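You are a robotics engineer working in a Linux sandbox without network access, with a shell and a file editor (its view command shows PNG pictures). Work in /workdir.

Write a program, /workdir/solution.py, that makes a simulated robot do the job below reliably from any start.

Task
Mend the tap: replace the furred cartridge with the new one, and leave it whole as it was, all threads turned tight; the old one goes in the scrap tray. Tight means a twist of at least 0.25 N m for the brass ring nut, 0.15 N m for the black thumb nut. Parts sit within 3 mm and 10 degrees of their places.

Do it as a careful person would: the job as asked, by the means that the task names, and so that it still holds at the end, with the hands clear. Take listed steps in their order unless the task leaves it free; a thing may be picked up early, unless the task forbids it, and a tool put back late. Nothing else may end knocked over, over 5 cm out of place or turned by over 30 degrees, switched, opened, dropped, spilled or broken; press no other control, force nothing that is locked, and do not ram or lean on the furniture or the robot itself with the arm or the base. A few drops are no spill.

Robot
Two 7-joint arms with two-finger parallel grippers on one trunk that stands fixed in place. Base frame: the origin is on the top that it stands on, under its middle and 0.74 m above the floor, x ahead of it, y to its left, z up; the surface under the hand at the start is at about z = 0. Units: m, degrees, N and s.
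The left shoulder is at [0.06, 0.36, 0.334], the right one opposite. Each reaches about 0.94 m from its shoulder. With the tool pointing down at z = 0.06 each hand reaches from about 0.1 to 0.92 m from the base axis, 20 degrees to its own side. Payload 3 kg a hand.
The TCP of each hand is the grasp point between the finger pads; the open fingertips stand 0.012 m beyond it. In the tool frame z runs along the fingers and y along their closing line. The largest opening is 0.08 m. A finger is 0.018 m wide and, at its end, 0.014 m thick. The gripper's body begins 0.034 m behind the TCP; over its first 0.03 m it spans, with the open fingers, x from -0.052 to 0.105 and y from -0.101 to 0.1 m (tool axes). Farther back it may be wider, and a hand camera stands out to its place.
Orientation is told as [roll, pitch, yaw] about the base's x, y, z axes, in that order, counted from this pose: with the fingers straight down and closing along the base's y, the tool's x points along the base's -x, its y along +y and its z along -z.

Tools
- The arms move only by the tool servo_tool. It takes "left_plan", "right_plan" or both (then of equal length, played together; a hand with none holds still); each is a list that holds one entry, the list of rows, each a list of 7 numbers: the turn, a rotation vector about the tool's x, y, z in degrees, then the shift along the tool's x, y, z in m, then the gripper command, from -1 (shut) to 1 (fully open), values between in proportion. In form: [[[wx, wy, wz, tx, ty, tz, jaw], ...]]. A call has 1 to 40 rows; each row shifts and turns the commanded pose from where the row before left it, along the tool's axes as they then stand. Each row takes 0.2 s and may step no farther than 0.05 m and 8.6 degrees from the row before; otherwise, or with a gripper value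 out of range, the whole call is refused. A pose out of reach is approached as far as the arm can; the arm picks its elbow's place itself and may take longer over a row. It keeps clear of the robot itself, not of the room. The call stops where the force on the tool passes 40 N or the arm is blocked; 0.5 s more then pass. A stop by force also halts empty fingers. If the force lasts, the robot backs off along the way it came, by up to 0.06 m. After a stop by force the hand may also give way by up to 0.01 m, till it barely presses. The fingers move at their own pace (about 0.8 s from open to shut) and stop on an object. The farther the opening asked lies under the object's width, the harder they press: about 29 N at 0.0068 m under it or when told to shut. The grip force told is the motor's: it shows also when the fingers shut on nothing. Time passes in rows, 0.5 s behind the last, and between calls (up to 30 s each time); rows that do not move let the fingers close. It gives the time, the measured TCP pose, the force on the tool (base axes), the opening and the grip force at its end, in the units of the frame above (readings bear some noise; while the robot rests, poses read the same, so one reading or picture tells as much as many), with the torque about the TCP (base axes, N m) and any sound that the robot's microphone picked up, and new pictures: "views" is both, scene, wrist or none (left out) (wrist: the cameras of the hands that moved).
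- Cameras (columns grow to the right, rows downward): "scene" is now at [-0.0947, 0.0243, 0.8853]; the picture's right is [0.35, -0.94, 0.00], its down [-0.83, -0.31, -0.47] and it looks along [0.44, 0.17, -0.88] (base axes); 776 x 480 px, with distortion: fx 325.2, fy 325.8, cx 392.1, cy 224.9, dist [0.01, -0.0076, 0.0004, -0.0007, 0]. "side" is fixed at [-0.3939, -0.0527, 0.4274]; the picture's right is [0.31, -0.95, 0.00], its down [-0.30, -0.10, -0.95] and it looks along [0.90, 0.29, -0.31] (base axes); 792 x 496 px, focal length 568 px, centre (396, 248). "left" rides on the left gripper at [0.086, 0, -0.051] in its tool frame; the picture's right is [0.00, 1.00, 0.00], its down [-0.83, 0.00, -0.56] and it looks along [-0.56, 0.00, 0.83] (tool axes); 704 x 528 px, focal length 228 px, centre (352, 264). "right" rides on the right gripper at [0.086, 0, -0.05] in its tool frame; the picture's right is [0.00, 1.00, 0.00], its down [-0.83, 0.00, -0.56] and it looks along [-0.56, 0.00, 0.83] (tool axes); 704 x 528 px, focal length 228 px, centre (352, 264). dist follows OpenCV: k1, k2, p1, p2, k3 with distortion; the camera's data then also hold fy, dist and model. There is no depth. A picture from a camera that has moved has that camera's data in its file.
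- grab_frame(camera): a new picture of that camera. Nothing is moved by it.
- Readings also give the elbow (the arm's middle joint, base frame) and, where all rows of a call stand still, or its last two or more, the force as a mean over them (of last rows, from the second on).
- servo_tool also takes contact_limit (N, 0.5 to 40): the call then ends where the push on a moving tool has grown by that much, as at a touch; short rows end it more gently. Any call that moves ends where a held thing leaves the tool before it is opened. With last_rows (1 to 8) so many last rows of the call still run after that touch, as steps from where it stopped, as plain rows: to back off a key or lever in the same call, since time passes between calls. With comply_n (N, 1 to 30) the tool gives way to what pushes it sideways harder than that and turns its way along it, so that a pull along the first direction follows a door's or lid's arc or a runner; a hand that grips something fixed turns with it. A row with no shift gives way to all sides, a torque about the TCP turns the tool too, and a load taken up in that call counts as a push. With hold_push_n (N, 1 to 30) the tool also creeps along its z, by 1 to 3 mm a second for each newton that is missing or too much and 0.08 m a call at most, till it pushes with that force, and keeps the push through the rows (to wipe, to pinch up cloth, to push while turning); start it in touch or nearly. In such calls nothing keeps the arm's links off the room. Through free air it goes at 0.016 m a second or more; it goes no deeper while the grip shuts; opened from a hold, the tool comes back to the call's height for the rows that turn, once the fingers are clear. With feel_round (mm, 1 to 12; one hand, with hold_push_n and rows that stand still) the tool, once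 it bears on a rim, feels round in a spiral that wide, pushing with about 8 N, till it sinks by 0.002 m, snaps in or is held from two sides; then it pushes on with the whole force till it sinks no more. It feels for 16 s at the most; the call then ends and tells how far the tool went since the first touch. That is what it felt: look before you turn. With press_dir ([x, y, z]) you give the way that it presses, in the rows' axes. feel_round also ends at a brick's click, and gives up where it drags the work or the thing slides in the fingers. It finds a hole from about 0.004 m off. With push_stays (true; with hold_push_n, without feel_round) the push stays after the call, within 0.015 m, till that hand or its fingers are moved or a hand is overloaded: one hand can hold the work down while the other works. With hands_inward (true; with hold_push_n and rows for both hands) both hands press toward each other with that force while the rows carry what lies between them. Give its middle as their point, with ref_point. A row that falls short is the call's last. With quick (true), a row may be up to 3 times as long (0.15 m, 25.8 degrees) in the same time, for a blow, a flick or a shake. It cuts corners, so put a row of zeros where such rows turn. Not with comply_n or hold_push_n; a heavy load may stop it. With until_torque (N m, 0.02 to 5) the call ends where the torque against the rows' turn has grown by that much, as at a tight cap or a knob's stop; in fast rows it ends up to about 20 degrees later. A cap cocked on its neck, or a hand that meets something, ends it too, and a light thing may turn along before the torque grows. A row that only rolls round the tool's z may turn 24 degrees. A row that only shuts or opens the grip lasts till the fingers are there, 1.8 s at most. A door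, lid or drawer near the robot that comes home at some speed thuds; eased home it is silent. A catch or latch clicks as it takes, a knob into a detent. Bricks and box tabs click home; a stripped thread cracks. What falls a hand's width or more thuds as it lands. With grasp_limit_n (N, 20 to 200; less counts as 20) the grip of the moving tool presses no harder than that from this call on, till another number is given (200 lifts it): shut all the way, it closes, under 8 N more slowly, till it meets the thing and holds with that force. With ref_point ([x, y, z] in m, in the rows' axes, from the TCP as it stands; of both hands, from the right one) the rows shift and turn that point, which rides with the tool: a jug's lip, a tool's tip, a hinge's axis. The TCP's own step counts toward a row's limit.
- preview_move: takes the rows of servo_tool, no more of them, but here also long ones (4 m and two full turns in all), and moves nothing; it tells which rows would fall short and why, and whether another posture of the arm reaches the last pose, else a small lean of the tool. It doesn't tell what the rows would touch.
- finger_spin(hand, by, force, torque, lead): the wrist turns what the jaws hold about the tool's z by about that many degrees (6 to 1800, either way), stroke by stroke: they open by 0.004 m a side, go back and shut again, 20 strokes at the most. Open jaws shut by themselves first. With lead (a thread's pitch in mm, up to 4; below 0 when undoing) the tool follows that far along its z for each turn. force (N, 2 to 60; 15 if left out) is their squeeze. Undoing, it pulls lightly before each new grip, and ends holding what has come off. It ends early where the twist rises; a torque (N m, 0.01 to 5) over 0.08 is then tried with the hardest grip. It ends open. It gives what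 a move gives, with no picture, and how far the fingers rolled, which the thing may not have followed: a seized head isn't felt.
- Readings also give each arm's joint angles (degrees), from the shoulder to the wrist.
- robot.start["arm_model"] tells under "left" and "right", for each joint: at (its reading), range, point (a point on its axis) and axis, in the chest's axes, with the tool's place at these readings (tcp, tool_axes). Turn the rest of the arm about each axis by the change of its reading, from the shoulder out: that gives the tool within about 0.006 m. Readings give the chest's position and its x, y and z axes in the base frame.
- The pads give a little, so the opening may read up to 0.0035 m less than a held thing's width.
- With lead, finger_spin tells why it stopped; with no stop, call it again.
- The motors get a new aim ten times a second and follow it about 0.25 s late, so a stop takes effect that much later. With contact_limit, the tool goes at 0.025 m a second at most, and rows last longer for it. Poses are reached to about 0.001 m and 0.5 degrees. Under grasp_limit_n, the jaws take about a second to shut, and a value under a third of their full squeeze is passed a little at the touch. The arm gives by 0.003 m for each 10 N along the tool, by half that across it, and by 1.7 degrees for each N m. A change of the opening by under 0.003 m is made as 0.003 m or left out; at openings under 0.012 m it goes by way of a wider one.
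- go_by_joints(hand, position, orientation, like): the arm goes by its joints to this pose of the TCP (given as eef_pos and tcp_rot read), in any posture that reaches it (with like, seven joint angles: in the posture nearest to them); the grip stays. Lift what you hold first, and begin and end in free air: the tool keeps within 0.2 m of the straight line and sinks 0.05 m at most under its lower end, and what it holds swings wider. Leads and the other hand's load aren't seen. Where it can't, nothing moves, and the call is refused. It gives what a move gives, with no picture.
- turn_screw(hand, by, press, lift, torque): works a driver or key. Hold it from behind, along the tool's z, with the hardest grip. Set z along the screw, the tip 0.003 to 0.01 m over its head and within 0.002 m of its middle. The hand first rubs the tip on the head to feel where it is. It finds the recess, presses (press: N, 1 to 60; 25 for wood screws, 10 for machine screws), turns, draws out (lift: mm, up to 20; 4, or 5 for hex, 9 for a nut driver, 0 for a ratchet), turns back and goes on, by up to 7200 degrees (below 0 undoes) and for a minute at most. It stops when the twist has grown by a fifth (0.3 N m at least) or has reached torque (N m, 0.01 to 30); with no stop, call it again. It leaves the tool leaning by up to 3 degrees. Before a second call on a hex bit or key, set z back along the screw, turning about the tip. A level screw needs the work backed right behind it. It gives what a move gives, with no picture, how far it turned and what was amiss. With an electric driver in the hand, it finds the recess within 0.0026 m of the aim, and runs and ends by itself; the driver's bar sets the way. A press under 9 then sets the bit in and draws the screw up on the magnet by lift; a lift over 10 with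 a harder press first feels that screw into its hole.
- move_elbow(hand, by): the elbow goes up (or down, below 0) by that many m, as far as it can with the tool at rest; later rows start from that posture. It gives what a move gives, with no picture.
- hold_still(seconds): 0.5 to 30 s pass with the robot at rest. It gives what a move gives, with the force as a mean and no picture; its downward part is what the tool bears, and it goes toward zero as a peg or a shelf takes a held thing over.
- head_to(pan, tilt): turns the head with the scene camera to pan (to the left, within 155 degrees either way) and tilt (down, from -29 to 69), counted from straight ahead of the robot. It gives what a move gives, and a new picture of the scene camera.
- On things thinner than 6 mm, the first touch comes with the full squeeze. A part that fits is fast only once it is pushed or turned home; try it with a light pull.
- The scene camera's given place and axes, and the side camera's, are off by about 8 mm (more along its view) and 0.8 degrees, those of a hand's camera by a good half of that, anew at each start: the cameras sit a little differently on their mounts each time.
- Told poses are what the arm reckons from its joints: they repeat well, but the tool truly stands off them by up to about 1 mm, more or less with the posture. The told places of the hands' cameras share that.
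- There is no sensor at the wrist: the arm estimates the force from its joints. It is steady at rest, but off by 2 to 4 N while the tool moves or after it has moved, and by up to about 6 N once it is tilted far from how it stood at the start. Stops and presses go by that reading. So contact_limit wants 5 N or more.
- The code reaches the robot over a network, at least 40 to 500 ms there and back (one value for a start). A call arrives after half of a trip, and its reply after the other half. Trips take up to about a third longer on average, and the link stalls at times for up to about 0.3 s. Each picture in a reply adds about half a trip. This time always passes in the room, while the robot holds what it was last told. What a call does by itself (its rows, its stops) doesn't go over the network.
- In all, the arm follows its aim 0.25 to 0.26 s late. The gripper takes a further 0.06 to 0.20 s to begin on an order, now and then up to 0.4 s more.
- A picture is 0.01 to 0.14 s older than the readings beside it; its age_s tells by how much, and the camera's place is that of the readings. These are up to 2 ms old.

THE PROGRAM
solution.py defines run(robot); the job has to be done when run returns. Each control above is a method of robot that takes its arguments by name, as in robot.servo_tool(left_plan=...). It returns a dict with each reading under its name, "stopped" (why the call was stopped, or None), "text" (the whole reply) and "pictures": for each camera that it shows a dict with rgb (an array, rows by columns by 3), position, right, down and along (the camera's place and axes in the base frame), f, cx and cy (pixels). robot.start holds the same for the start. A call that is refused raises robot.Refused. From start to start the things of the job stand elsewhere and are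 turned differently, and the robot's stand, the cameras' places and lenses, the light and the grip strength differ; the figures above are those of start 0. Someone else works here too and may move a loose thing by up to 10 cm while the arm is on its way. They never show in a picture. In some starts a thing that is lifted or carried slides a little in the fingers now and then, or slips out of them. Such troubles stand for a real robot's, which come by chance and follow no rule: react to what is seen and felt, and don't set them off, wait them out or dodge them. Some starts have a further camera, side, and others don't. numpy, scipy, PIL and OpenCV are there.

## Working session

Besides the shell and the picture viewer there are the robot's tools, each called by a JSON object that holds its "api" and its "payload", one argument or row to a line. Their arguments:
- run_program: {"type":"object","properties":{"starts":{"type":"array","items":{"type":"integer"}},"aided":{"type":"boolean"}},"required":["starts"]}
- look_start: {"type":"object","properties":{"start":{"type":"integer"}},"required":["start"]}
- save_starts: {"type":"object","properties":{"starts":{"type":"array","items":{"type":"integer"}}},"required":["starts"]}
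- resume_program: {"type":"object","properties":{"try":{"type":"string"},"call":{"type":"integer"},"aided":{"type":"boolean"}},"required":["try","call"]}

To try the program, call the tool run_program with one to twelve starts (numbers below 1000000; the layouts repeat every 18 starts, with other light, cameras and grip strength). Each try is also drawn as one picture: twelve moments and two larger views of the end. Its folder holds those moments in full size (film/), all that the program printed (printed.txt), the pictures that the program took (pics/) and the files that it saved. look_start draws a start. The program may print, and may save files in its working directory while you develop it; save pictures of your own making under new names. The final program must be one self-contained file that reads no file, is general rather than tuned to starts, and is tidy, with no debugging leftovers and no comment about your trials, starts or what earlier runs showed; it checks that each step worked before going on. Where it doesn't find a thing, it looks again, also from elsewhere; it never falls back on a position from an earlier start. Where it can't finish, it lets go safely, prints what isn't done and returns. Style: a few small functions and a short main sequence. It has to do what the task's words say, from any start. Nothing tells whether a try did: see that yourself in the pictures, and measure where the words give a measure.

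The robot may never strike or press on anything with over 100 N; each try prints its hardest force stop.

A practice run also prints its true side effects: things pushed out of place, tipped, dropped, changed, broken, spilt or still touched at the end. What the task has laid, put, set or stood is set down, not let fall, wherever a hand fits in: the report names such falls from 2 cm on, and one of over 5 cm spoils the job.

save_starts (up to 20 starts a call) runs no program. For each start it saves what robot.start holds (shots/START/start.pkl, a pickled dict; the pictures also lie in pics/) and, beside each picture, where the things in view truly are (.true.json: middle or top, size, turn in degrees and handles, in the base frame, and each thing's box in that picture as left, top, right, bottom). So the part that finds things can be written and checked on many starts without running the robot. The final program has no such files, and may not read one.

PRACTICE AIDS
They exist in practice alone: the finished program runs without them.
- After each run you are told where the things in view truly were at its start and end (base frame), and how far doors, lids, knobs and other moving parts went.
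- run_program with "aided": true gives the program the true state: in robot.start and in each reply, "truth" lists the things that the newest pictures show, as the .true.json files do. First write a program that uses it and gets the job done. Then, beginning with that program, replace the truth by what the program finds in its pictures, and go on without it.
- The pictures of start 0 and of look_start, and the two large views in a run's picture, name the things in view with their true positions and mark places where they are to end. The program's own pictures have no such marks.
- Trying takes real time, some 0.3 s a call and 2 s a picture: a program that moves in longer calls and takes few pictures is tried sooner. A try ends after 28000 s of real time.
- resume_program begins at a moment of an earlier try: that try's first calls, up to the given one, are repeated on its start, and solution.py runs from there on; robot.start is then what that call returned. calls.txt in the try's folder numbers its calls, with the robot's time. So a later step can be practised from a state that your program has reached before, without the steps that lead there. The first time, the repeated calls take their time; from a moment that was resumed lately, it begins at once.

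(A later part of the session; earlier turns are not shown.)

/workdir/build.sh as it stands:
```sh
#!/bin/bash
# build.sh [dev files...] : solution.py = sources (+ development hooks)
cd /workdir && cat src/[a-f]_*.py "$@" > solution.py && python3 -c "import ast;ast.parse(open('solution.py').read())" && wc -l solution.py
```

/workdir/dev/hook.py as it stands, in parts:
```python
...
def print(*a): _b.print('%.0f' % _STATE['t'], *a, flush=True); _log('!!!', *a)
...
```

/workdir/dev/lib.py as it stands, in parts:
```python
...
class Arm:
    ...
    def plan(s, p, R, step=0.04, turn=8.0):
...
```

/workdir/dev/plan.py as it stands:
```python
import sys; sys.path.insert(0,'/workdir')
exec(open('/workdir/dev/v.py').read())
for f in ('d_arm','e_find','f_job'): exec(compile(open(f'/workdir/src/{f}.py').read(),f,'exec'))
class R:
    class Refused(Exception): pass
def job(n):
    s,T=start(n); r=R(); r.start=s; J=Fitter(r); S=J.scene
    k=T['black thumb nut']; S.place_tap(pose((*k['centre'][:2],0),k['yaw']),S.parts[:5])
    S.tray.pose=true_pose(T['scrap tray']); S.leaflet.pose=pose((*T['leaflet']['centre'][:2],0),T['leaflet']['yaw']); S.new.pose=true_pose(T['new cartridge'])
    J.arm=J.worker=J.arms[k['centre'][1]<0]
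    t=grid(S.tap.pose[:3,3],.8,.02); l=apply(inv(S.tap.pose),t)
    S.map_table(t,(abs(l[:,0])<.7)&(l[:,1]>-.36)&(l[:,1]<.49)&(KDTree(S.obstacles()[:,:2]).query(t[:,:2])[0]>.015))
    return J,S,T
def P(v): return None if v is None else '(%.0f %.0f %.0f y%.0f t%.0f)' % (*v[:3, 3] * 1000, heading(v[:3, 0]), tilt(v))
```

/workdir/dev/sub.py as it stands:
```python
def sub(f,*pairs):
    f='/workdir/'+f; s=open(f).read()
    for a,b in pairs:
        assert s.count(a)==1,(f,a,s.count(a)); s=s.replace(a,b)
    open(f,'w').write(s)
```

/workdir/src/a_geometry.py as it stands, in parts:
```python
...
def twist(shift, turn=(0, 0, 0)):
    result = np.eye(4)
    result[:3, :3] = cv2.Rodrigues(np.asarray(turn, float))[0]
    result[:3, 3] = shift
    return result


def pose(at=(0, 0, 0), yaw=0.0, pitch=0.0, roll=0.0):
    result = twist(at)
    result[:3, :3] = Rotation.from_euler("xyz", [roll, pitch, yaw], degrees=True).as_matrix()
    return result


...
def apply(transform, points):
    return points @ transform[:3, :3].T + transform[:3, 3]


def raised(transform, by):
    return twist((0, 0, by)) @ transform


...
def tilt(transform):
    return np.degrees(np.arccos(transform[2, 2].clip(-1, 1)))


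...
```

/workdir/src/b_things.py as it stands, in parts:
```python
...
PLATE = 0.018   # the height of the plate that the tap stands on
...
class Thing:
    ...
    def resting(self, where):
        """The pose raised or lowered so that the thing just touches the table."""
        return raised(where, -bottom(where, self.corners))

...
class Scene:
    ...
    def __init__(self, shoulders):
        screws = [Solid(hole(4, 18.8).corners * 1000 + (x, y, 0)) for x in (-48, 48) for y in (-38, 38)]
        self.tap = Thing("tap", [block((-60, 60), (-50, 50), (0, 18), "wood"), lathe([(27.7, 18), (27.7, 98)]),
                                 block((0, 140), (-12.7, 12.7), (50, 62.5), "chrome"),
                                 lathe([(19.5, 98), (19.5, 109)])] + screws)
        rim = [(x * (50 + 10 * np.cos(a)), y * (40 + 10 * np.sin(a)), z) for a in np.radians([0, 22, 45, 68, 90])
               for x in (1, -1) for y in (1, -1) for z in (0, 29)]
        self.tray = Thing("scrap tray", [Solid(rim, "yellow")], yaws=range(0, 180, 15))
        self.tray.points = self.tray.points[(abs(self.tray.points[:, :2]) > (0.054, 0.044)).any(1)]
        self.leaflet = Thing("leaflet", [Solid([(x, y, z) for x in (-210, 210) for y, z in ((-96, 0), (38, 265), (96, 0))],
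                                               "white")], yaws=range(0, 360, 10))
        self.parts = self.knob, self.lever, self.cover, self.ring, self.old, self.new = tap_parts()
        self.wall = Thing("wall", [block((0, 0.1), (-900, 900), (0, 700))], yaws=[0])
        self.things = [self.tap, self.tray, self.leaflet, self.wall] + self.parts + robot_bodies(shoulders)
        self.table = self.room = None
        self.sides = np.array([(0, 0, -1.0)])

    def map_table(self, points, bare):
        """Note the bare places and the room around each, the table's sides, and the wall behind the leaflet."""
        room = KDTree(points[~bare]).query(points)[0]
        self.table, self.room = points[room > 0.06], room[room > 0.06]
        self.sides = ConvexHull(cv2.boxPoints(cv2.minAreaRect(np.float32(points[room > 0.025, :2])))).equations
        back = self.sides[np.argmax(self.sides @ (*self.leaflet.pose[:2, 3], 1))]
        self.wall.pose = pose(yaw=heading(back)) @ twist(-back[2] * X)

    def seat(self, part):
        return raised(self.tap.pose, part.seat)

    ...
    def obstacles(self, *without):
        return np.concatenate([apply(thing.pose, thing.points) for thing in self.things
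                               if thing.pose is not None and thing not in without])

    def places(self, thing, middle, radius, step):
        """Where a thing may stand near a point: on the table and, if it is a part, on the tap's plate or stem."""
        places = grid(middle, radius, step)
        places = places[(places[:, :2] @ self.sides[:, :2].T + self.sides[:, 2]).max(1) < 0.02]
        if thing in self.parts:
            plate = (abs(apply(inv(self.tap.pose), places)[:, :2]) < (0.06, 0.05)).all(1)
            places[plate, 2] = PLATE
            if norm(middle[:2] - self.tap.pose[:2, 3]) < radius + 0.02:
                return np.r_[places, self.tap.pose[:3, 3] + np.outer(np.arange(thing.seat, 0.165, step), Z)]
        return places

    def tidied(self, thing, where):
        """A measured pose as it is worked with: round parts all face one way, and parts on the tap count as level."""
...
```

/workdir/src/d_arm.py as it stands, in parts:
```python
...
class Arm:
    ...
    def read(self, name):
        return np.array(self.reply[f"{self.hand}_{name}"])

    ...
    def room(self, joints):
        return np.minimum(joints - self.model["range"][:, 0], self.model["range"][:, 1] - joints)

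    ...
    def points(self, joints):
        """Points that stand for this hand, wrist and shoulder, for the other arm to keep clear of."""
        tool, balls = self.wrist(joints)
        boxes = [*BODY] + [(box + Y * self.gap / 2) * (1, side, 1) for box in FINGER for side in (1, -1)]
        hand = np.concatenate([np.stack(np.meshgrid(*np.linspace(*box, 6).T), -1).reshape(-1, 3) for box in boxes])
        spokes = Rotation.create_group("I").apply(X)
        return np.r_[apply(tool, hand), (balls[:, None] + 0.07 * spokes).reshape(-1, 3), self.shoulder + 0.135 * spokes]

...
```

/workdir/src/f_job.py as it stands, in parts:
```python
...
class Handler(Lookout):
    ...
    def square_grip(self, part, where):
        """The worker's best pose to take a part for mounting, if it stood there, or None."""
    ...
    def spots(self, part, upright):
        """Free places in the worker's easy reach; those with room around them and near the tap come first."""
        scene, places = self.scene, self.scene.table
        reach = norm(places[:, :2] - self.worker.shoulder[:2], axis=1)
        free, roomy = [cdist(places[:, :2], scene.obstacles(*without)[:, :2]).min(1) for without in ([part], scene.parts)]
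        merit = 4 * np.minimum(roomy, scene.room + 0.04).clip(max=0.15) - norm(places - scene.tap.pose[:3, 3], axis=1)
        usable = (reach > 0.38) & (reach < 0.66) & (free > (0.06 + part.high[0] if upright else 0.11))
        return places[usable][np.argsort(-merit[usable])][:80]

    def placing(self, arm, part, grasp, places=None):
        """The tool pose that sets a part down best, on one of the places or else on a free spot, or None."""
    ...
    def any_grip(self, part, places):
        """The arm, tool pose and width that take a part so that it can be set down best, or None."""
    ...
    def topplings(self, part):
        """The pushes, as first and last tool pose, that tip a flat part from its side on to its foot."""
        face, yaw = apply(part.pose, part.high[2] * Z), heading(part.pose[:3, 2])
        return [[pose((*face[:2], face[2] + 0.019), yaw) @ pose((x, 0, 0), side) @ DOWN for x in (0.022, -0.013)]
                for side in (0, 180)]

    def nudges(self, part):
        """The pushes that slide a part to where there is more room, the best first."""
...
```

View /tmp/a.png

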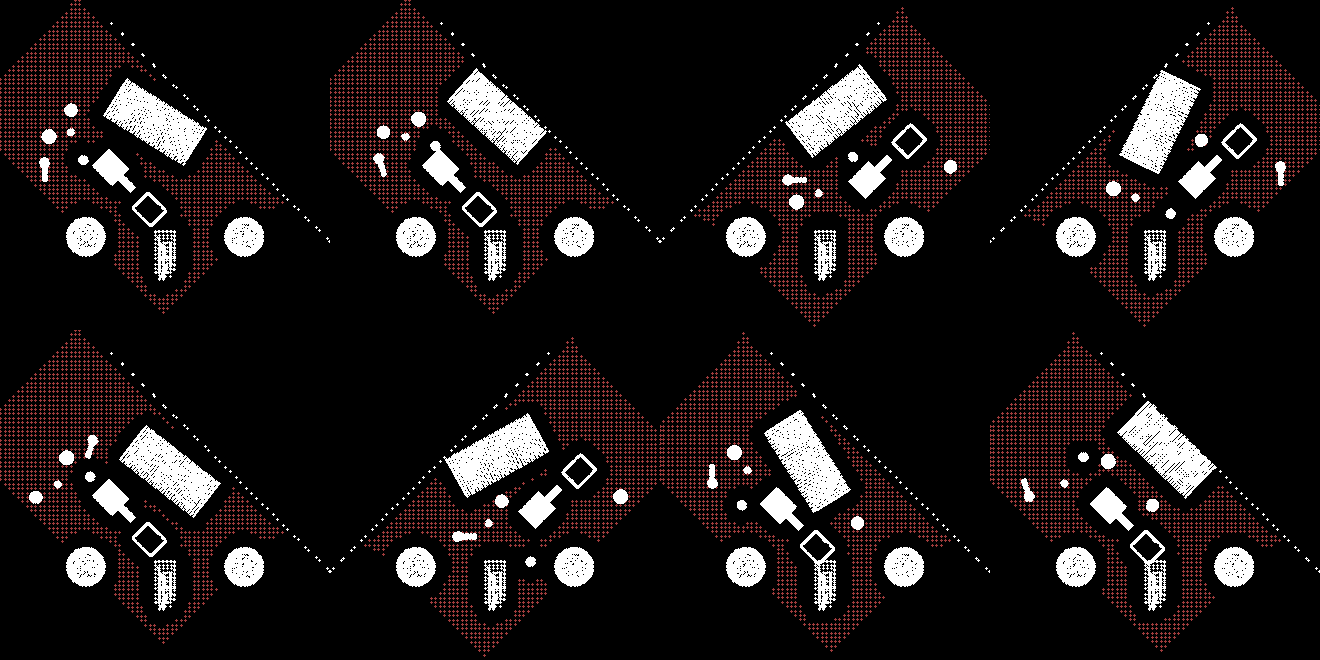

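```bash
cd /workdir && cat > /tmp/e.py <<'E'
exec(open('/workdir/dev/sub.py').read())
sub('src/b_things.py',
('''        self.table = self.room = None
        self.sides = np.array([(0, 0, -1.0)])
''','''        self.table, self.sides = None, np.array([(0, 0, -1.0)])
'''),
('"""Note the bare places and the room around each, the table\'s sides, and the wall behind the leaflet."""','"""Note the places with bare table around them, the table\'s sides, and the wall behind the leaflet."""'),
('self.table, self.room = points[room > 0.06], room[room > 0.06]','self.table = points[room > 0.06]'),
('''    def seat(self, part):
''','''    def from_edge(self, places):
        return -(places[:, :2] @ self.sides[:, :2].T + self.sides[:, 2]).max(1)

    def seat(self, part):
'''),
('places = places[(places[:, :2] @ self.sides[:, :2].T + self.sides[:, 2]).max(1) < 0.02]','places = places[self.from_edge(places) > -0.02]'))
sub('src/f_job.py',
('''        merit = 4 * np.minimum(roomy, scene.room + 0.04).clip(max=0.15) - norm(places - scene.tap.pose[:3, 3], axis=1)
        usable = (reach > 0.38) & (reach < 0.66)''','''        merit = 8 * np.minimum(roomy, scene.from_edge(places)).clip(max=0.14) - norm(places - scene.tap.pose[:3, 3], axis=1)
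        usable = (reach > 0.38) & (reach < 0.72)'''))
E
python3 /tmp/e.py; cat > dev/mc.py <<'E'
exec(open('/workdir/dev/plan.py').read())
mode=sys.argv[1]; rng=np.random.default_rng(int(sys.argv[2])); N=int(sys.argv[3])
class Done(Exception): pass
def can_push(J,part,pushes):
    got=[]; use=J.use
    def stop(arm): raise Done
    J.use=stop
    import itertools
    def tap(ps):
        for p in ps: got[:]=[p]; yield p
    try: J.push(part,tap(pushes)); return None
    except Done: return got[0]
    finally: J.use=use
from collections import Counter
C=Counter()
for n in range(18):
    J,S,T=job(n); a=J.worker
    for p in S.parts[:4]:
        g=J.square_grip(p,p.pose); grasp=inv(g)@p.pose; a.load,a.grasp,p.pose=p,grasp,None
        goal=J.placing(a,p,grasp); a.load=None; p.pose=S.tidied(p,goal@grasp)
    if mode=='spots': print(n,[P(p.pose) for p in S.parts[:4]]); continue
    for k in range(N):
        p=S.parts[rng.choice([0,1,2,3,5])]; keep=p.pose
        while True:
            if mode=='move': w=twist(pose(yaw=rng.uniform(0,360))[:3,0]*rng.uniform(.05,.1))@keep
            else:
                at=S.tap.pose[:3,3]+np.r_[rng.normal(0,.09,2),0]; w=twist(at)@pose(yaw=rng.uniform(0,360))@p.rests[rng.integers(len(p.rests)) if rng.random()<.5 else 0]
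                if not p.sides and rng.random()<.3: w=twist(at)@p.resting(pose(roll=180))
                if (abs(apply(inv(S.tap.pose),at)[:2])<(.06,.05)).all(): w=raised(w,PLATE)
            b=apply(w,p.points)
            ok=KDTree(S.obstacles(p)).query(b+.004*Z)[0].min()>.003
            for t in S.things:
                if t is not p and t.pose is not None and t is not S.wall:
                    l=apply(inv(t.pose),b+.001*Z); ok&=not any(((l@s.planes[:,:3].T+s.planes[:,3]).max(1)<0).any() for s in t.solids)
            if ok: break
        p.pose=w; t0=time.time(); res=''
        for it in range(4):
            if p is S.lever and 60<tilt(p.pose)<120 and can_push(J,p,J.topplings(p)): res+='topple'; break
            if J.square_grip(p,p.pose) is not None: res+='square'; break
            if J.any_grip(p,None): res+='any'; break
            push=can_push(J,p,J.nudges(p))
            if push is None: res+='STUCK'; break
            d=(push[1]-push[0])[:3,3]; p.pose=twist(d*(1-.01/norm(d)))@p.pose; res+='nudge+'
        C[res]+=1
        if 'STUCK' in res or res.endswith('+'): print(n,p.name,res,'tapframe',P(inv(S.tap.pose)@w),'->',P(inv(S.tap.pose)@p.pose),'leaf',P(inv(S.leaflet.pose)@w),'%.0fs'%(time.time()-t0),flush=True)
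        p.pose=keep
print(C)
E
export OMP_NUM_THREADS=1 OPENBLAS_NUM_THREADS=1; (timeout 560 python3 dev/mc.py move 1 20 > /tmp/m1.txt 2>&1 &  timeout 560 python3 dev/mc.py drop 2 8 > /tmp/m2.txt 2>&1; wait); cat /tmp/m1.txt /tmp/m2.txt
```

```text
8 mixer lever nudge+nudge+nudge+nudge+ tapframe (-188 206 0 y-45 t0) -> (-233 305 0 y-45 t0) leaf (-271 -30 0 y-60 t0) 11s
15 new cartridge nudge+nudge+nudge+nudge+ tapframe (-231 -117 0 y59 t0) -> (-285 -139 0 y59 t0) leaf (-408 -382 0 y49 t0) 15s
Counter({'square': 302, 'any': 52, 'nudge+nudge+nudge+nudge+': 2, 'nudge+any': 1, 'nudge+nudge+nudge+square': 1, 'nudge+nudge+square': 1, 'nudge+square': 1})
0 mixer lever nudge+STUCK tapframe (99 -45 0 y96 t0) -> (96 -60 0 y96 t0) leaf (24 -348 0 y83 t0) 7s
0 black thumb nut STUCK tapframe (105 -33 17 y135 t180) -> (105 -33 17 y135 t180) leaf (32 -337 17 y122 t180) 7s
0 black thumb nut nudge+nudge+nudge+STUCK tapframe (123 -109 12 y146 t90) -> (103 -71 12 y146 t90) leaf (33 -416 12 y133 t90) 21s
0 brass ring nut STUCK tapframe (57 -40 42 y-62 t90) -> (57 -40 42 y-62 t90) leaf (-16 -333 42 y-75 t90) 3s
1 black thumb nut STUCK tapframe (50 -45 18 y-64 t0) -> (50 -45 18 y-64 t0) leaf (167 -283 18 y-47 t0) 7s
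1 mixer lever STUCK tapframe (44 -32 18 y-24 t0) -> (44 -32 18 y-24 t0) leaf (157 -272 18 y-7 t0) 5s
1 brass ring nut STUCK tapframe (111 -8 17 y135 t180) -> (111 -8 17 y135 t180) leaf (215 -230 17 y152 t180) 7s
2 mixer lever nudge+nudge+STUCK tapframe (73 88 19 y-50 t90) -> (53 89 19 y-50 t90) leaf (42 -259 19 y-53 t90) 9s
3 chrome cover nudge+nudge+STUCK tapframe (0 -97 28 y2 t90) -> (2 -88 28 y2 t90) leaf (-71 -430 28 y9 t90) 14s
4 chrome cover STUCK tapframe (-52 119 28 y66 t90) -> (-52 119 28 y66 t90) leaf (15 -140 28 y59 t90) 6s
4 new cartridge nudge+STUCK tapframe (161 3 0 y-47 t0) -> (158 -12 0 y-47 t0) leaf (212 -282 0 y-54 t0) 6s
5 black thumb nut STUCK tapframe (52 90 17 y135 t180) -> (52 90 17 y135 t180) leaf (190 -138 17 y148 t180) 5s
5 brass ring nut nudge+nudge+nudge+STUCK tapframe (13 -50 42 y-107 t90) -> (52 -30 42 y-107 t90) leaf (184 -283 42 y-94 t90) 15s
5 black thumb nut STUCK tapframe (74 -50 12 y30 t90) -> (74 -50 12 y30 t90) leaf (244 -270 12 y43 t90) 5s
6 chrome cover STUCK tapframe (-93 -13 0 y-169 t0) -> (-93 -13 0 y-169 t0) leaf (-255 -250 0 y172 t0) 4s
7 brass ring nut STUCK tapframe (89 -21 17 y135 t180) -> (89 -21 17 y135 t180) leaf (162 -256 17 y153 t180) 4s
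7 chrome cover STUCK tapframe (97 -26 0 y67 t0) -> (97 -26 0 y67 t0) leaf (171 -259 0 y85 t0) 5s
8 mixer lever nudge+STUCK tapframe (37 -94 0 y40 t0) -> (22 -97 0 y40 t0) leaf (-132 -379 0 y25 t0) 7s
9 mixer lever nudge+nudge+nudge+STUCK tapframe (-47 -47 18 y-166 t0) -> (-53 -8 18 y-166 t0) leaf (-191 -300 18 y-173 t0) 11s
```

```bash
cd /workdir && ./build.sh dev/hook.py
```

```text
1333 solution.py
```

{"api": "run_program", "payload": {
  "starts": [100,101,102,103,104,105,106,107,112,113,114,115]
}}

```text
start 100: the program crashed; ended at 235 s after 64 calls; force stops 0; side effects: none; picture: runs/018_start100/film.png
truly, at the start (base frame, m): cartridge middle [0.22, -0.266, 0.04], turned -53.0 degrees; mixer lever middle [0.34, -0.212, 0.139], turned -45.0 degrees; chrome cover middle [0.318, -0.191, 0.112], turned -45.0 degrees; black thumb nut middle [0.318, -0.191, 0.158], turned -45.0 degrees; mixer scrap top [0.495, -0.382, 0.004], turned -45.0 degrees; leaflet middle [0.592, -0.084, 0.133], turned -27.0 degrees; scrap tray middle [0.495, -0.382, 0.015], turned -45.0 degrees
truly, at the end (base frame, m): cartridge middle [0.22, -0.266, 0.04], turned -53.0 degrees; mixer lever middle [0.34, -0.212, 0.139], turned -45.0 degrees; chrome cover middle [0.318, -0.191, 0.112], turned -45.0 degrees; black thumb nut middle [0.232, 0.01, 0.009], turned 20.0 degrees; mixer scrap top [0.495, -0.382, 0.004], turned -45.0 degrees; leaflet middle [0.592, -0.084, 0.133], turned -27.0 degrees
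229 Trying again: the black thumb nut slipped.
Traceback (most recent call last):
  File "solution.py", line 1260, in run
    fitter.attempt(*steps[0])
    ~~~~~~~~~~~~~~^^^^^^^^^^^
  File "solution.py", line 1232, in attempt
    self.recover()
    ~~~~~~~~~~~~^^
  File "solution.py", line 1293, in g
    try: r = f(self, *a, **k)
             ~^^^^^^^^^^^^^^^
  File "solution.py", line 1165, in recover
    self.find_missing(near)
    ~~~~~~~~~~~~~~~~~^^^^^^
  File "solution.py", line 858, in find_missing
    self.search(thing, near)
    ~~~~~~~~~~~^^^^^^^^^^^^^
  File "solution.py", line 1293, in g
    try: r = f(self, *a, **k)
             ~^^^^^^^^^^^^^^^
  File "solution.py", line 903, in search
    starts = guesses(thing, views, self.scene.places(thing, station, 0.4, step), step, thing.rests)
  File "solution.py", line 507, in guesses
    spots = KDTree(np.concatenate([places[like > level] for like in coloured for level in (0.15, 0.3, 0.6)]))
                   ~~~~~~~~~~~~~~^^^^^^^^^^^^^^^^^^^^^^^^^^^^^^^^^^^^^^^^^^^^^^^^^^^^^^^^^^^^^^^^^^^^^^^^^^^
ValueError: need at least one array to concatenate

start 101: the program crashed; ended at 29 s after 13 calls; force stops 0; side effects: none; picture: runs/018_start101/film.png
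truly, at the start (base frame, m): cartridge middle [0.511, 0.407, 0.04], turned 29.0 degrees; mixer lever middle [0.353, 0.226, 0.139], turned -135.0 degrees; chrome cover middle [0.375, 0.247, 0.112], turned -135.0 degrees; black thumb nut middle [0.375, 0.247, 0.158], turned -135.0 degrees; mixer scrap top [0.184, 0.071, 0.004], turned -135.0 degrees; leaflet middle [0.606, 0.057, 0.133], turned -140.0 degrees
truly, at the end (base frame, m): cartridge middle [0.511, 0.407, 0.04], turned 29.0 degrees; mixer lever middle [0.353, 0.226, 0.139], turned -135.0 degrees; chrome cover middle [0.375, 0.247, 0.112], turned -135.0 degrees; black thumb nut middle [0.375, 0.247, 0.158], turned -135.0 degrees; mixer scrap top [0.184, 0.071, 0.004], turned -135.0 degrees; leaflet middle [0.606, 0.057, 0.133], turned -140.0 degrees; scrap tray middle [0.184, 0.071, 0.015], turned -135.0 degrees
Traceback (most recent call last):
  File "solution.py", line 1258, in run
    fitter.attempt(fitter.survey)
    ~~~~~~~~~~~~~~^^^^^^^^^^^^^^^
  File "solution.py", line 1233, in attempt
    return step(*arguments)
  File "solution.py", line 1293, in g
    try: r = f(self, *a, **k)
             ~^^^^^^^^^^^^^^^
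  File "solution.py", line 852, in survey
    self.use(self.worker)
    ~~~~~~~~^^^^^^^^^^^^^
  File "solution.py", line 803, in use
    self.calibrate()
    ~~~~~~~~~~~~~~^^
  File "solution.py", line 1293, in g
    try: r = f(self, *a, **k)
             ~^^^^^^^^^^^^^^^
  File "solution.py", line 879, in calibrate
    scene.map_table(points, np.any([view.sees(points) & (view.shows("table", points, 2) > 0.3) for view in views], 0))
    ~~~~~~~~~~~~~~~^^^^^^^^^^^^^^^^^^^^^^^^^^^^^^^^^^^^^^^^^^^^^^^^^^^^^^^^^^^^^^^^^^^^^^^^^^^^^^^^^^^^^^^^^^^^^^^^^^^
  File "solution.py", line 272, in map_table
    back = self.sides[np.argmax(self.sides @ (*self.leaflet.pose[:2, 3], 1))]
                                               ~~~~~~~~~~~~~~~~~^^^^^^^
TypeError: 'NoneType' object is not subscriptable

start 102: the program crashed; ended at 30 s after 13 calls; force stops 0; side effects: none; picture: runs/018_start102/film.png
truly, at the start (base frame, m): cartridge middle [0.433, 0.15, 0.04], turned -156.0 degrees; mixer lever middle [0.353, 0.226, 0.139], turned -135.0 degrees; chrome cover middle [0.375, 0.247, 0.112], turned -135.0 degrees; black thumb nut middle [0.375, 0.247, 0.158], turned -135.0 degrees; mixer scrap top [0.184, 0.071, 0.004], turned -135.0 degrees; leaflet middle [0.676, 0.07, 0.133], turned -136.0 degrees
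truly, at the end (base frame, m): cartridge middle [0.433, 0.15, 0.04], turned -156.0 degrees; mixer lever middle [0.353, 0.226, 0.139], turned -135.0 degrees; chrome cover middle [0.375, 0.247, 0.112], turned -135.0 degrees; black thumb nut middle [0.375, 0.247, 0.158], turned -135.0 degrees; mixer scrap top [0.184, 0.071, 0.004], turned -135.0 degrees; leaflet middle [0.676, 0.07, 0.133], turned -136.0 degrees; scrap tray middle [0.184, 0.071, 0.015], turned -135.0 degrees
Traceback (most recent call last):
  File "solution.py", line 1258, in run
    fitter.attempt(fitter.survey)
    ~~~~~~~~~~~~~~^^^^^^^^^^^^^^^
  File "solution.py", line 1233, in attempt
    return step(*arguments)
  File "solution.py", line 1293, in g
    try: r = f(self, *a, **k)
             ~^^^^^^^^^^^^^^^
  File "solution.py", line 852, in survey
    self.use(self.worker)
    ~~~~~~~~^^^^^^^^^^^^^
  File "solution.py", line 803, in use
    self.calibrate()
    ~~~~~~~~~~~~~~^^
  File "solution.py", line 1293, in g
    try: r = f(self, *a, **k)
             ~^^^^^^^^^^^^^^^
  File "solution.py", line 879, in calibrate
    scene.map_table(points, np.any([view.sees(points) & (view.shows("table", points, 2) > 0.3) for view in views], 0))
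    ~~~~~~~~~~~~~~~^^^^^^^^^^^^^^^^^^^^^^^^^^^^^^^^^^^^^^^^^^^^^^^^^^^^^^^^^^^^^^^^^^^^^^^^^^^^^^^^^^^^^^^^^^^^^^^^^^^
  File "solution.py", line 272, in map_table
    back = self.sides[np.argmax(self.sides @ (*self.leaflet.pose[:2, 3], 1))]
                                               ~~~~~~~~~~~~~~~~~^^^^^^^
TypeError: 'NoneType' object is not subscriptable

start 103: the program crashed; ended at 59 s after 21 calls; force stops 1, the hardest at 84 N; side effects: none; picture: runs/018_start103/film.png
truly, at the start (base frame, m): cartridge middle [0.084, -0.163, 0.04], turned 69.0 degrees; mixer lever middle [0.34, -0.212, 0.139], turned -45.0 degrees; chrome cover middle [0.318, -0.191, 0.112], turned -45.0 degrees; black thumb nut middle [0.318, -0.191, 0.158], turned -45.0 degrees; mixer scrap top [0.495, -0.382, 0.004], turned -45.0 degrees; leaflet middle [0.566, -0.01, 0.133], turned -61.0 degrees; scrap tray middle [0.495, -0.382, 0.015], turned -45.0 degrees
truly, at the end (base frame, m): cartridge middle [0.084, -0.163, 0.04], turned 69.0 degrees; mixer lever middle [0.34, -0.212, 0.139], turned -45.0 degrees; chrome cover middle [0.318, -0.191, 0.112], turned -45.0 degrees; black thumb nut middle [0.318, -0.191, 0.158], turned -45.0 degrees; mixer scrap top [0.495, -0.382, 0.004], turned -45.0 degrees; leaflet middle [0.566, -0.01, 0.133], turned -61.0 degrees; scrap tray middle [0.495, -0.382, 0.015], turned -45.0 degrees
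6 Trying again: the left hand was stopped (stopped (left hand): the force on the tool passed its limit at 84 N (the readings are from after the stop); the commanded pose is now the measured one).
10 Trying again: the left hand was stopped (stopped (left hand): the arm was blocked (hand on something outside); the commanded pose is now the measured one).
15 Trying again: the left hand was stopped (stopped (left hand): the arm was blocked; the commanded pose is now the measured one).
20 Trying again: the left hand was stopped (stopped (left hand): the arm was blocked; the commanded pose is now the measured one).
24 Trying again: the left hand was stopped (stopped (left hand): the arm was blocked; the commanded pose is now the measured one).
31 Trying again: the left hand was stopped (stopped in row 1 (left hand): the arm was blocked; the commanded pose is now the measured one).
Traceback (most recent call last):
  File "solution.py", line 1258, in run
    fitter.attempt(fitter.survey)
    ~~~~~~~~~~~~~~^^^^^^^^^^^^^^^
  File "solution.py", line 1233, in attempt
    return step(*arguments)
  File "solution.py", line 1293, in g
    try: r = f(self, *a, **k)
             ~^^^^^^^^^^^^^^^
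  File "solution.py", line 852, in survey
    self.use(self.worker)
    ~~~~~~~~^^^^^^^^^^^^^
  File "solution.py", line 803, in use
    self.calibrate()
    ~~~~~~~~~~~~~~^^
  File "solution.py", line 1293, in g
    try: r = f(self, *a, **k)
             ~^^^^^^^^^^^^^^^
  File "solution.py", line 879, in calibrate
    scene.map_table(points, np.any([view.sees(points) & (view.shows("table", points, 2) > 0.3) for view in views], 0))
    ~~~~~~~~~~~~~~~^^^^^^^^^^^^^^^^^^^^^^^^^^^^^^^^^^^^^^^^^^^^^^^^^^^^^^^^^^^^^^^^^^^^^^^^^^^^^^^^^^^^^^^^^^^^^^^^^^^
  File "solution.py", line 272, in map_table
    back = self.sides[np.argmax(self.sides @ (*self.leaflet.pose[:2, 3], 1))]
                                               ~~~~~~~~~~~~~~~~~^^^^^^^
TypeError: 'NoneType' object is not subscriptable

start 104: the program crashed; ended at 31 s after 13 calls; force stops 0; side effects: none; picture: runs/018_start104/film.png
truly, at the start (base frame, m): cartridge middle [0.447, 0.387, 0.04], turned -95.0 degrees; mixer lever middle [0.353, 0.226, 0.139], turned -135.0 degrees; chrome cover middle [0.375, 0.247, 0.112], turned -135.0 degrees; black thumb nut middle [0.375, 0.247, 0.158], turned -135.0 degrees; mixer scrap top [0.184, 0.071, 0.004], turned -135.0 degrees; leaflet middle [0.581, 0.06, 0.133], turned -123.0 degrees
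truly, at the end (base frame, m): cartridge middle [0.447, 0.387, 0.04], turned -95.0 degrees; mixer lever middle [0.353, 0.226, 0.139], turned -135.0 degrees; chrome cover middle [0.375, 0.247, 0.112], turned -135.0 degrees; black thumb nut middle [0.375, 0.247, 0.158], turned -135.0 degrees; mixer scrap top [0.184, 0.071, 0.004], turned -135.0 degrees; leaflet middle [0.581, 0.06, 0.133], turned -123.0 degrees; scrap tray middle [0.184, 0.071, 0.015], turned -135.0 degrees
Traceback (most recent call last):
  File "solution.py", line 1258, in run
    fitter.attempt(fitter.survey)
    ~~~~~~~~~~~~~~^^^^^^^^^^^^^^^
  File "solution.py", line 1233, in attempt
    return step(*arguments)
  File "solution.py", line 1293, in g
    try: r = f(self, *a, **k)
             ~^^^^^^^^^^^^^^^
  File "solution.py", line 852, in survey
    self.use(self.worker)
    ~~~~~~~~^^^^^^^^^^^^^
  File "solution.py", line 803, in use
    self.calibrate()
    ~~~~~~~~~~~~~~^^
  File "solution.py", line 1293, in g
    try: r = f(self, *a, **k)
             ~^^^^^^^^^^^^^^^
  File "solution.py", line 879, in calibrate
    scene.map_table(points, np.any([view.sees(points) & (view.shows("table", points, 2) > 0.3) for view in views], 0))
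    ~~~~~~~~~~~~~~~^^^^^^^^^^^^^^^^^^^^^^^^^^^^^^^^^^^^^^^^^^^^^^^^^^^^^^^^^^^^^^^^^^^^^^^^^^^^^^^^^^^^^^^^^^^^^^^^^^^
  File "solution.py", line 272, in map_table
    back = self.sides[np.argmax(self.sides @ (*self.leaflet.pose[:2, 3], 1))]
                                               ~~~~~~~~~~~~~~~~~^^^^^^^
TypeError: 'NoneType' object is not subscriptable

start 105: the program ran to its end; ended at 739 s after 256 calls; force stops 0; side effects: none; picture: runs/018_start105/film.png
truly, at the start (base frame, m): cartridge middle [0.15, -0.081, 0.04], turned 14.0 degrees; mixer lever middle [0.34, -0.212, 0.139], turned -45.0 degrees; chrome cover middle [0.318, -0.191, 0.112], turned -45.0 degrees; black thumb nut middle [0.318, -0.191, 0.158], turned -45.0 degrees; mixer scrap top [0.495, -0.382, 0.004], turned -45.0 degrees; leaflet middle [0.625, -0.032, 0.133], turned -35.0 degrees; scrap tray middle [0.495, -0.382, 0.015], turned -45.0 degrees
truly, at the end (base frame, m): cartridge middle [0.317, -0.192, 0.118], turned -45.0 degrees; mixer lever middle [0.34, 0.141, 0.011], turned -18.0 degrees; brass ring nut middle [0.381, -0.276, 0.009], turned -63.0 degrees; chrome cover middle [0.21, 0.109, 0.014], turned 0.0 degrees; black thumb nut middle [0.23, 0.011, 0.009], turned -7.0 degrees; furred cartridge middle [0.493, -0.383, 0.044], turned -90.0 degrees; mixer scrap top [0.495, -0.382, 0.004], turned -45.0 degrees; scrap tray middle [0.495, -0.382, 0.015], turned -45.0 degrees; leaflet middle [0.625, -0.032, 0.133], turned -35.0 degrees
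561 Trying again: the brass ring nut slid in the fingers.
565 Trying again: the brass ring nut slipped.
567 Trying again: the brass ring nut slipped.
671 Trying again: there was no room to take the brass ring nut.
720 Trying again: there was no room to take the brass ring nut.
728 Stopped: no hand can get at the brass ring nut. Not done: fit on the brass ring nut, fit on the chrome cover, fit on the mixer lever, fit on the black thumb nut.

start 106: the program ran to its end; ended at 564 s after 164 calls; force stops 0; side effects: none; picture: runs/018_start106/film.png
truly, at the start (base frame, m): cartridge middle [0.341, 0.376, 0.04], turned 54.0 degrees; mixer lever middle [0.318, 0.19, 0.139], turned -135.0 degrees; chrome cover middle [0.339, 0.212, 0.112], turned -135.0 degrees; black thumb nut middle [0.339, 0.212, 0.158], turned -135.0 degrees; mixer scrap top [0.148, 0.035, 0.004], turned -135.0 degrees; leaflet middle [0.539, 0.08, 0.133], turned -148.0 degrees
truly, at the end (base frame, m): cartridge middle [0.466, 0.282, 0.04], turned 53.0 degrees; mixer lever middle [0.404, 0.488, 0.011], turned -108.0 degrees; brass ring nut middle [0.594, 0.397, 0.009], turned 76.0 degrees; chrome cover middle [0.499, 0.459, 0.014], turned -104.0 degrees; black thumb nut middle [0.494, 0.357, 0.009], turned 57.0 degrees; furred cartridge middle [0.149, 0.036, 0.044], turned 90.0 degrees; mixer scrap top [0.149, 0.035, 0.004], turned -135.0 degrees; leaflet middle [0.539, 0.08, 0.133], turned -148.0 degrees
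276 Trying again: the chrome cover slipped.
507 Trying again: there is no free way for the hand.
509 Trying again: there is no free way for the hand.
512 Trying again: there is no free way for the hand.
514 Trying again: there is no free way for the hand.
516 Trying again: there is no free way for the hand.
518 Trying again: there is no free way for the hand.
520 Trying again: there is no free way for the hand.
522 Trying again: there is no free way for the hand.
524 Trying again: there is no free way for the hand.
527 Trying again: there is no free way for the hand.
529 Trying again: there is no free way for the hand.
531 Trying again: there is no free way for the hand.
531 Stopped: too much went wrong. Not done: fit on the new cartridge, fit on the brass ring nut, fit on the chrome cover, fit on the mixer lever, fit on the black thumb nut.

start 107: the program crashed; ended at 703 s after 229 calls; force stops 0; side effects: none; picture: runs/018_start107/film.png
truly, at the start (base frame, m): cartridge middle [0.559, 0.327, 0.04], turned 173.0 degrees; mixer lever middle [0.318, 0.19, 0.139], turned -135.0 degrees; chrome cover middle [0.339, 0.212, 0.112], turned -135.0 degrees; black thumb nut middle [0.339, 0.212, 0.158], turned -135.0 degrees; mixer scrap top [0.148, 0.035, 0.004], turned -135.0 degrees; leaflet middle [0.592, -0.053, 0.133], turned -134.0 degrees
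truly, at the end (base frame, m): cartridge middle [0.559, 0.327, 0.04], turned 173.0 degrees; mixer lever middle [0.394, 0.509, 0.011], turned -108.0 degrees; brass ring nut middle [0.544, 0.217, 0.009], turned -92.0 degrees; chrome cover middle [0.544, 0.438, 0.014], turned -108.0 degrees; black thumb nut middle [0.463, 0.377, 0.009], turned 11.0 degrees; furred cartridge middle [0.139, 0.033, 0.044], turned 101.0 degrees; mixer scrap top [0.148, 0.035, 0.004], turned -135.0 degrees; leaflet middle [0.592, -0.053, 0.133], turned -134.0 degrees; scrap tray middle [0.148, 0.035, 0.015], turned -135.0 degrees
553 Trying again: there is no free way for the hand.
Traceback (most recent call last):
  File "solution.py", line 1260, in run
    fitter.attempt(*steps[0])
    ~~~~~~~~~~~~~~^^^^^^^^^^^
  File "solution.py", line 1232, in attempt
    self.recover()
    ~~~~~~~~~~~~^^
  File "solution.py", line 1293, in g
    try: r = f(self, *a, **k)
             ~^^^^^^^^^^^^^^^
  File "solution.py", line 1165, in recover
    self.find_missing(near)
    ~~~~~~~~~~~~~~~~~^^^^^^
  File "solution.py", line 858, in find_missing
    self.search(thing, near)
    ~~~~~~~~~~~^^^^^^^^^^^^^
  File "solution.py", line 1293, in g
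    try: r = f(self, *a, **k)
             ~^^^^^^^^^^^^^^^
  File "solution.py", line 903, in search
    starts = guesses(thing, views, self.scene.places(thing, station, 0.4, step), step, thing.rests)
  File "solution.py", line 507, in guesses
    spots = KDTree(np.concatenate([places[like > level] for like in coloured for level in (0.15, 0.3, 0.6)]))
                   ~~~~~~~~~~~~~~^^^^^^^^^^^^^^^^^^^^^^^^^^^^^^^^^^^^^^^^^^^^^^^^^^^^^^^^^^^^^^^^^^^^^^^^^^^
ValueError: need at least one array to concatenate

start 112: the program ran to its end; ended at 888 s after 235 calls; force stops 0; side effects: none; picture: runs/018_start112/film.png
truly, at the start (base frame, m): cartridge middle [0.353, 0.143, 0.04], turned 32.0 degrees; mixer lever middle [0.353, 0.226, 0.139], turned -135.0 degrees; chrome cover middle [0.375, 0.247, 0.112], turned -135.0 degrees; black thumb nut middle [0.375, 0.247, 0.158], turned -135.0 degrees; mixer scrap top [0.184, 0.071, 0.004], turned -135.0 degrees; leaflet middle [0.616, 0.125, 0.133], turned -128.0 degrees
truly, at the end (base frame, m): cartridge middle [0.374, 0.248, 0.117], turned -134.0 degrees; mixer lever middle [0.353, 0.225, 0.139], turned -134.0 degrees; chrome cover middle [0.375, 0.247, 0.112], turned -143.0 degrees; black thumb nut middle [0.375, 0.247, 0.158], turned -174.0 degrees; furred cartridge middle [0.184, 0.071, 0.044], turned 161.0 degrees; mixer scrap top [0.184, 0.071, 0.004], turned -135.0 degrees; leaflet middle [0.616, 0.125, 0.133], turned -128.0 degrees; scrap tray middle [0.184, 0.071, 0.015], turned -135.0 degrees
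882 The tap is mended.

start 113: the program ran to its end; ended at 709 s after 224 calls; force stops 0; side effects: none; picture: runs/018_start113/film.png
truly, at the start (base frame, m): cartridge middle [0.202, 0.253, 0.04], turned -47.0 degrees; mixer lever middle [0.353, 0.226, 0.139], turned -135.0 degrees; chrome cover middle [0.375, 0.247, 0.112], turned -135.0 degrees; black thumb nut middle [0.375, 0.247, 0.158], turned -135.0 degrees; mixer scrap top [0.184, 0.071, 0.004], turned -135.0 degrees; leaflet middle [0.637, 0.13, 0.133], turned -148.0 degrees
truly, at the end (base frame, m): cartridge middle [0.202, 0.253, 0.04], turned -47.0 degrees; mixer lever middle [0.407, 0.49, 0.011], turned -109.0 degrees; brass ring nut middle [0.536, 0.497, 0.009], turned 92.0 degrees; chrome cover middle [0.616, 0.397, 0.014], turned -108.0 degrees; black thumb nut middle [0.516, 0.398, 0.009], turned 59.0 degrees; furred cartridge middle [0.184, 0.071, 0.044], turned 162.0 degrees; mixer scrap top [0.184, 0.071, 0.004], turned -135.0 degrees; scrap tray middle [0.184, 0.071, 0.015], turned -135.0 degrees
6 Trying again: the right hand was stopped (stopped (right hand): the arm was blocked; the commanded pose is now the measured one).
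10 Trying again: the right hand was stopped (stopped (right hand): the arm was blocked; the commanded pose is now the measured one).
519 Trying again: the jaws did not get what they were to take.
539 Trying again: the jaws did not get what they were to take.
557 Trying again: the jaws did not get what they were to take.
571 Trying again: the jaws did not get what they were to take.
586 Trying again: the jaws did not get what they were to take.
604 Trying again: the jaws did not get what they were to take.
620 Trying again: the jaws did not get what they were to take.
638 Trying again: the jaws did not get what they were to take.
653 Trying again: the jaws did not get what they were to take.
668 Trying again: the jaws did not get what they were to take.
687 Trying again: the jaws did not get what they were to take.
700 Trying again: the jaws did not get what they were to take.
700 Stopped: too much went wrong. Not done: fit on the new cartridge, fit on the brass ring nut, fit on the chrome cover, fit on the mixer lever, fit on the black thumb nut.

start 114: the program crashed; ended at 30 s after 14 calls; force stops 0; side effects: none; picture: runs/018_start114/film.png
truly, at the start (base frame, m): cartridge middle [0.166, -0.071, 0.04], turned 124.0 degrees; mixer lever middle [0.34, -0.212, 0.139], turned -45.0 degrees; chrome cover middle [0.318, -0.191, 0.112], turned -45.0 degrees; black thumb nut middle [0.318, -0.191, 0.158], turned -45.0 degrees; mixer scrap top [0.495, -0.382, 0.004], turned -45.0 degrees; leaflet middle [0.582, -0.022, 0.133], turned -26.0 degrees
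truly, at the end (base frame, m): cartridge middle [0.166, -0.071, 0.04], turned 124.0 degrees; mixer lever middle [0.34, -0.212, 0.139], turned -45.0 degrees; chrome cover middle [0.318, -0.191, 0.112], turned -45.0 degrees; black thumb nut middle [0.318, -0.191, 0.158], turned -45.0 degrees; mixer scrap top [0.495, -0.382, 0.004], turned -45.0 degrees; leaflet middle [0.582, -0.022, 0.133], turned -26.0 degrees; scrap tray middle [0.495, -0.382, 0.015], turned -45.0 degrees
Traceback (most recent call last):
  File "solution.py", line 1258, in run
    fitter.attempt(fitter.survey)
    ~~~~~~~~~~~~~~^^^^^^^^^^^^^^^
  File "solution.py", line 1233, in attempt
    return step(*arguments)
  File "solution.py", line 1293, in g
    try: r = f(self, *a, **k)
             ~^^^^^^^^^^^^^^^
  File "solution.py", line 852, in survey
    self.use(self.worker)
    ~~~~~~~~^^^^^^^^^^^^^
  File "solution.py", line 803, in use
    self.calibrate()
    ~~~~~~~~~~~~~~^^
  File "solution.py", line 1293, in g
    try: r = f(self, *a, **k)
             ~^^^^^^^^^^^^^^^
  File "solution.py", line 879, in calibrate
    scene.map_table(points, np.any([view.sees(points) & (view.shows("table", points, 2) > 0.3) for view in views], 0))
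    ~~~~~~~~~~~~~~~^^^^^^^^^^^^^^^^^^^^^^^^^^^^^^^^^^^^^^^^^^^^^^^^^^^^^^^^^^^^^^^^^^^^^^^^^^^^^^^^^^^^^^^^^^^^^^^^^^^
  File "solution.py", line 272, in map_table
    back = self.sides[np.argmax(self.sides @ (*self.leaflet.pose[:2, 3], 1))]
                                               ~~~~~~~~~~~~~~~~~^^^^^^^
TypeError: 'NoneType' object is not subscriptable

start 115: the program crashed; ended at 55 s after 18 calls; force stops 0; side effects: none; picture: runs/018_start115/film.png
truly, at the start (base frame, m): cartridge middle [0.304, 0.49, 0.04], turned 7.0 degrees; mixer lever middle [0.353, 0.226, 0.139], turned -135.0 degrees; chrome cover middle [0.375, 0.247, 0.112], turned -135.0 degrees; black thumb nut middle [0.375, 0.247, 0.158], turned -135.0 degrees; mixer scrap top [0.184, 0.071, 0.004], turned -135.0 degrees; leaflet middle [0.558, 0.044, 0.133], turned -153.0 degrees
truly, at the end (base frame, m): cartridge middle [0.304, 0.49, 0.04], turned 7.0 degrees; mixer lever middle [0.353, 0.226, 0.139], turned -135.0 degrees; chrome cover middle [0.375, 0.247, 0.112], turned -135.0 degrees; black thumb nut middle [0.375, 0.247, 0.158], turned -135.0 degrees; mixer scrap top [0.184, 0.071, 0.004], turned -135.0 degrees; leaflet middle [0.558, 0.044, 0.133], turned -153.0 degrees; scrap tray middle [0.184, 0.071, 0.015], turned -135.0 degrees
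6 Trying again: the right hand was stopped (stopped (right hand): the arm was blocked; the commanded pose is now the measured one).
10 Trying again: the right hand was stopped (stopped (right hand): the arm was blocked (hand on something outside); the commanded pose is now the measured one).
14 Trying again: the right hand was stopped (stopped (right hand): the arm was blocked (hand on something outside); the commanded pose is now the measured one).
19 Trying again: the right hand was stopped (stopped (right hand): the arm was blocked; the commanded pose is now the measured one).
23 Trying again: the right hand was stopped (stopped (right hand): the arm was blocked; the commanded pose is now the measured one).
28 Trying again: the right hand was stopped (stopped (right hand): the arm was blocked; the commanded pose is now the measured one).
Traceback (most recent call last):
  File "solution.py", line 1258, in run
    fitter.attempt(fitter.survey)
    ~~~~~~~~~~~~~~^^^^^^^^^^^^^^^
  File "solution.py", line 1233, in attempt
    return step(*arguments)
  File "solution.py", line 1293, in g
    try: r = f(self, *a, **k)
             ~^^^^^^^^^^^^^^^
  File "solution.py", line 852, in survey
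    self.use(self.worker)
    ~~~~~~~~^^^^^^^^^^^^^
  File "solution.py", line 803, in use
    self.calibrate()
    ~~~~~~~~~~~~~~^^
  File "solution.py", line 1293, in g
    try: r = f(self, *a, **k)
             ~^^^^^^^^^^^^^^^
  File "solution.py", line 879, in calibrate
    scene.map_table(points, np.any([view.sees(points) & (view.shows("table", points, 2) > 0.3) for view in views], 0))
    ~~~~~~~~~~~~~~~^^^^^^^^^^^^^^^^^^^^^^^^^^^^^^^^^^^^^^^^^^^^^^^^^^^^^^^^^^^^^^^^^^^^^^^^^^^^^^^^^^^^^^^^^^^^^^^^^^^
  File "solution.py", line 272, in map_table
    back = self.sides[np.argmax(self.sides @ (*self.leaflet.pose[:2, 3], 1))]
                                               ~~~~~~~~~~~~~~~~~^^^^^^^
TypeError: 'NoneType' object is not subscriptable
```

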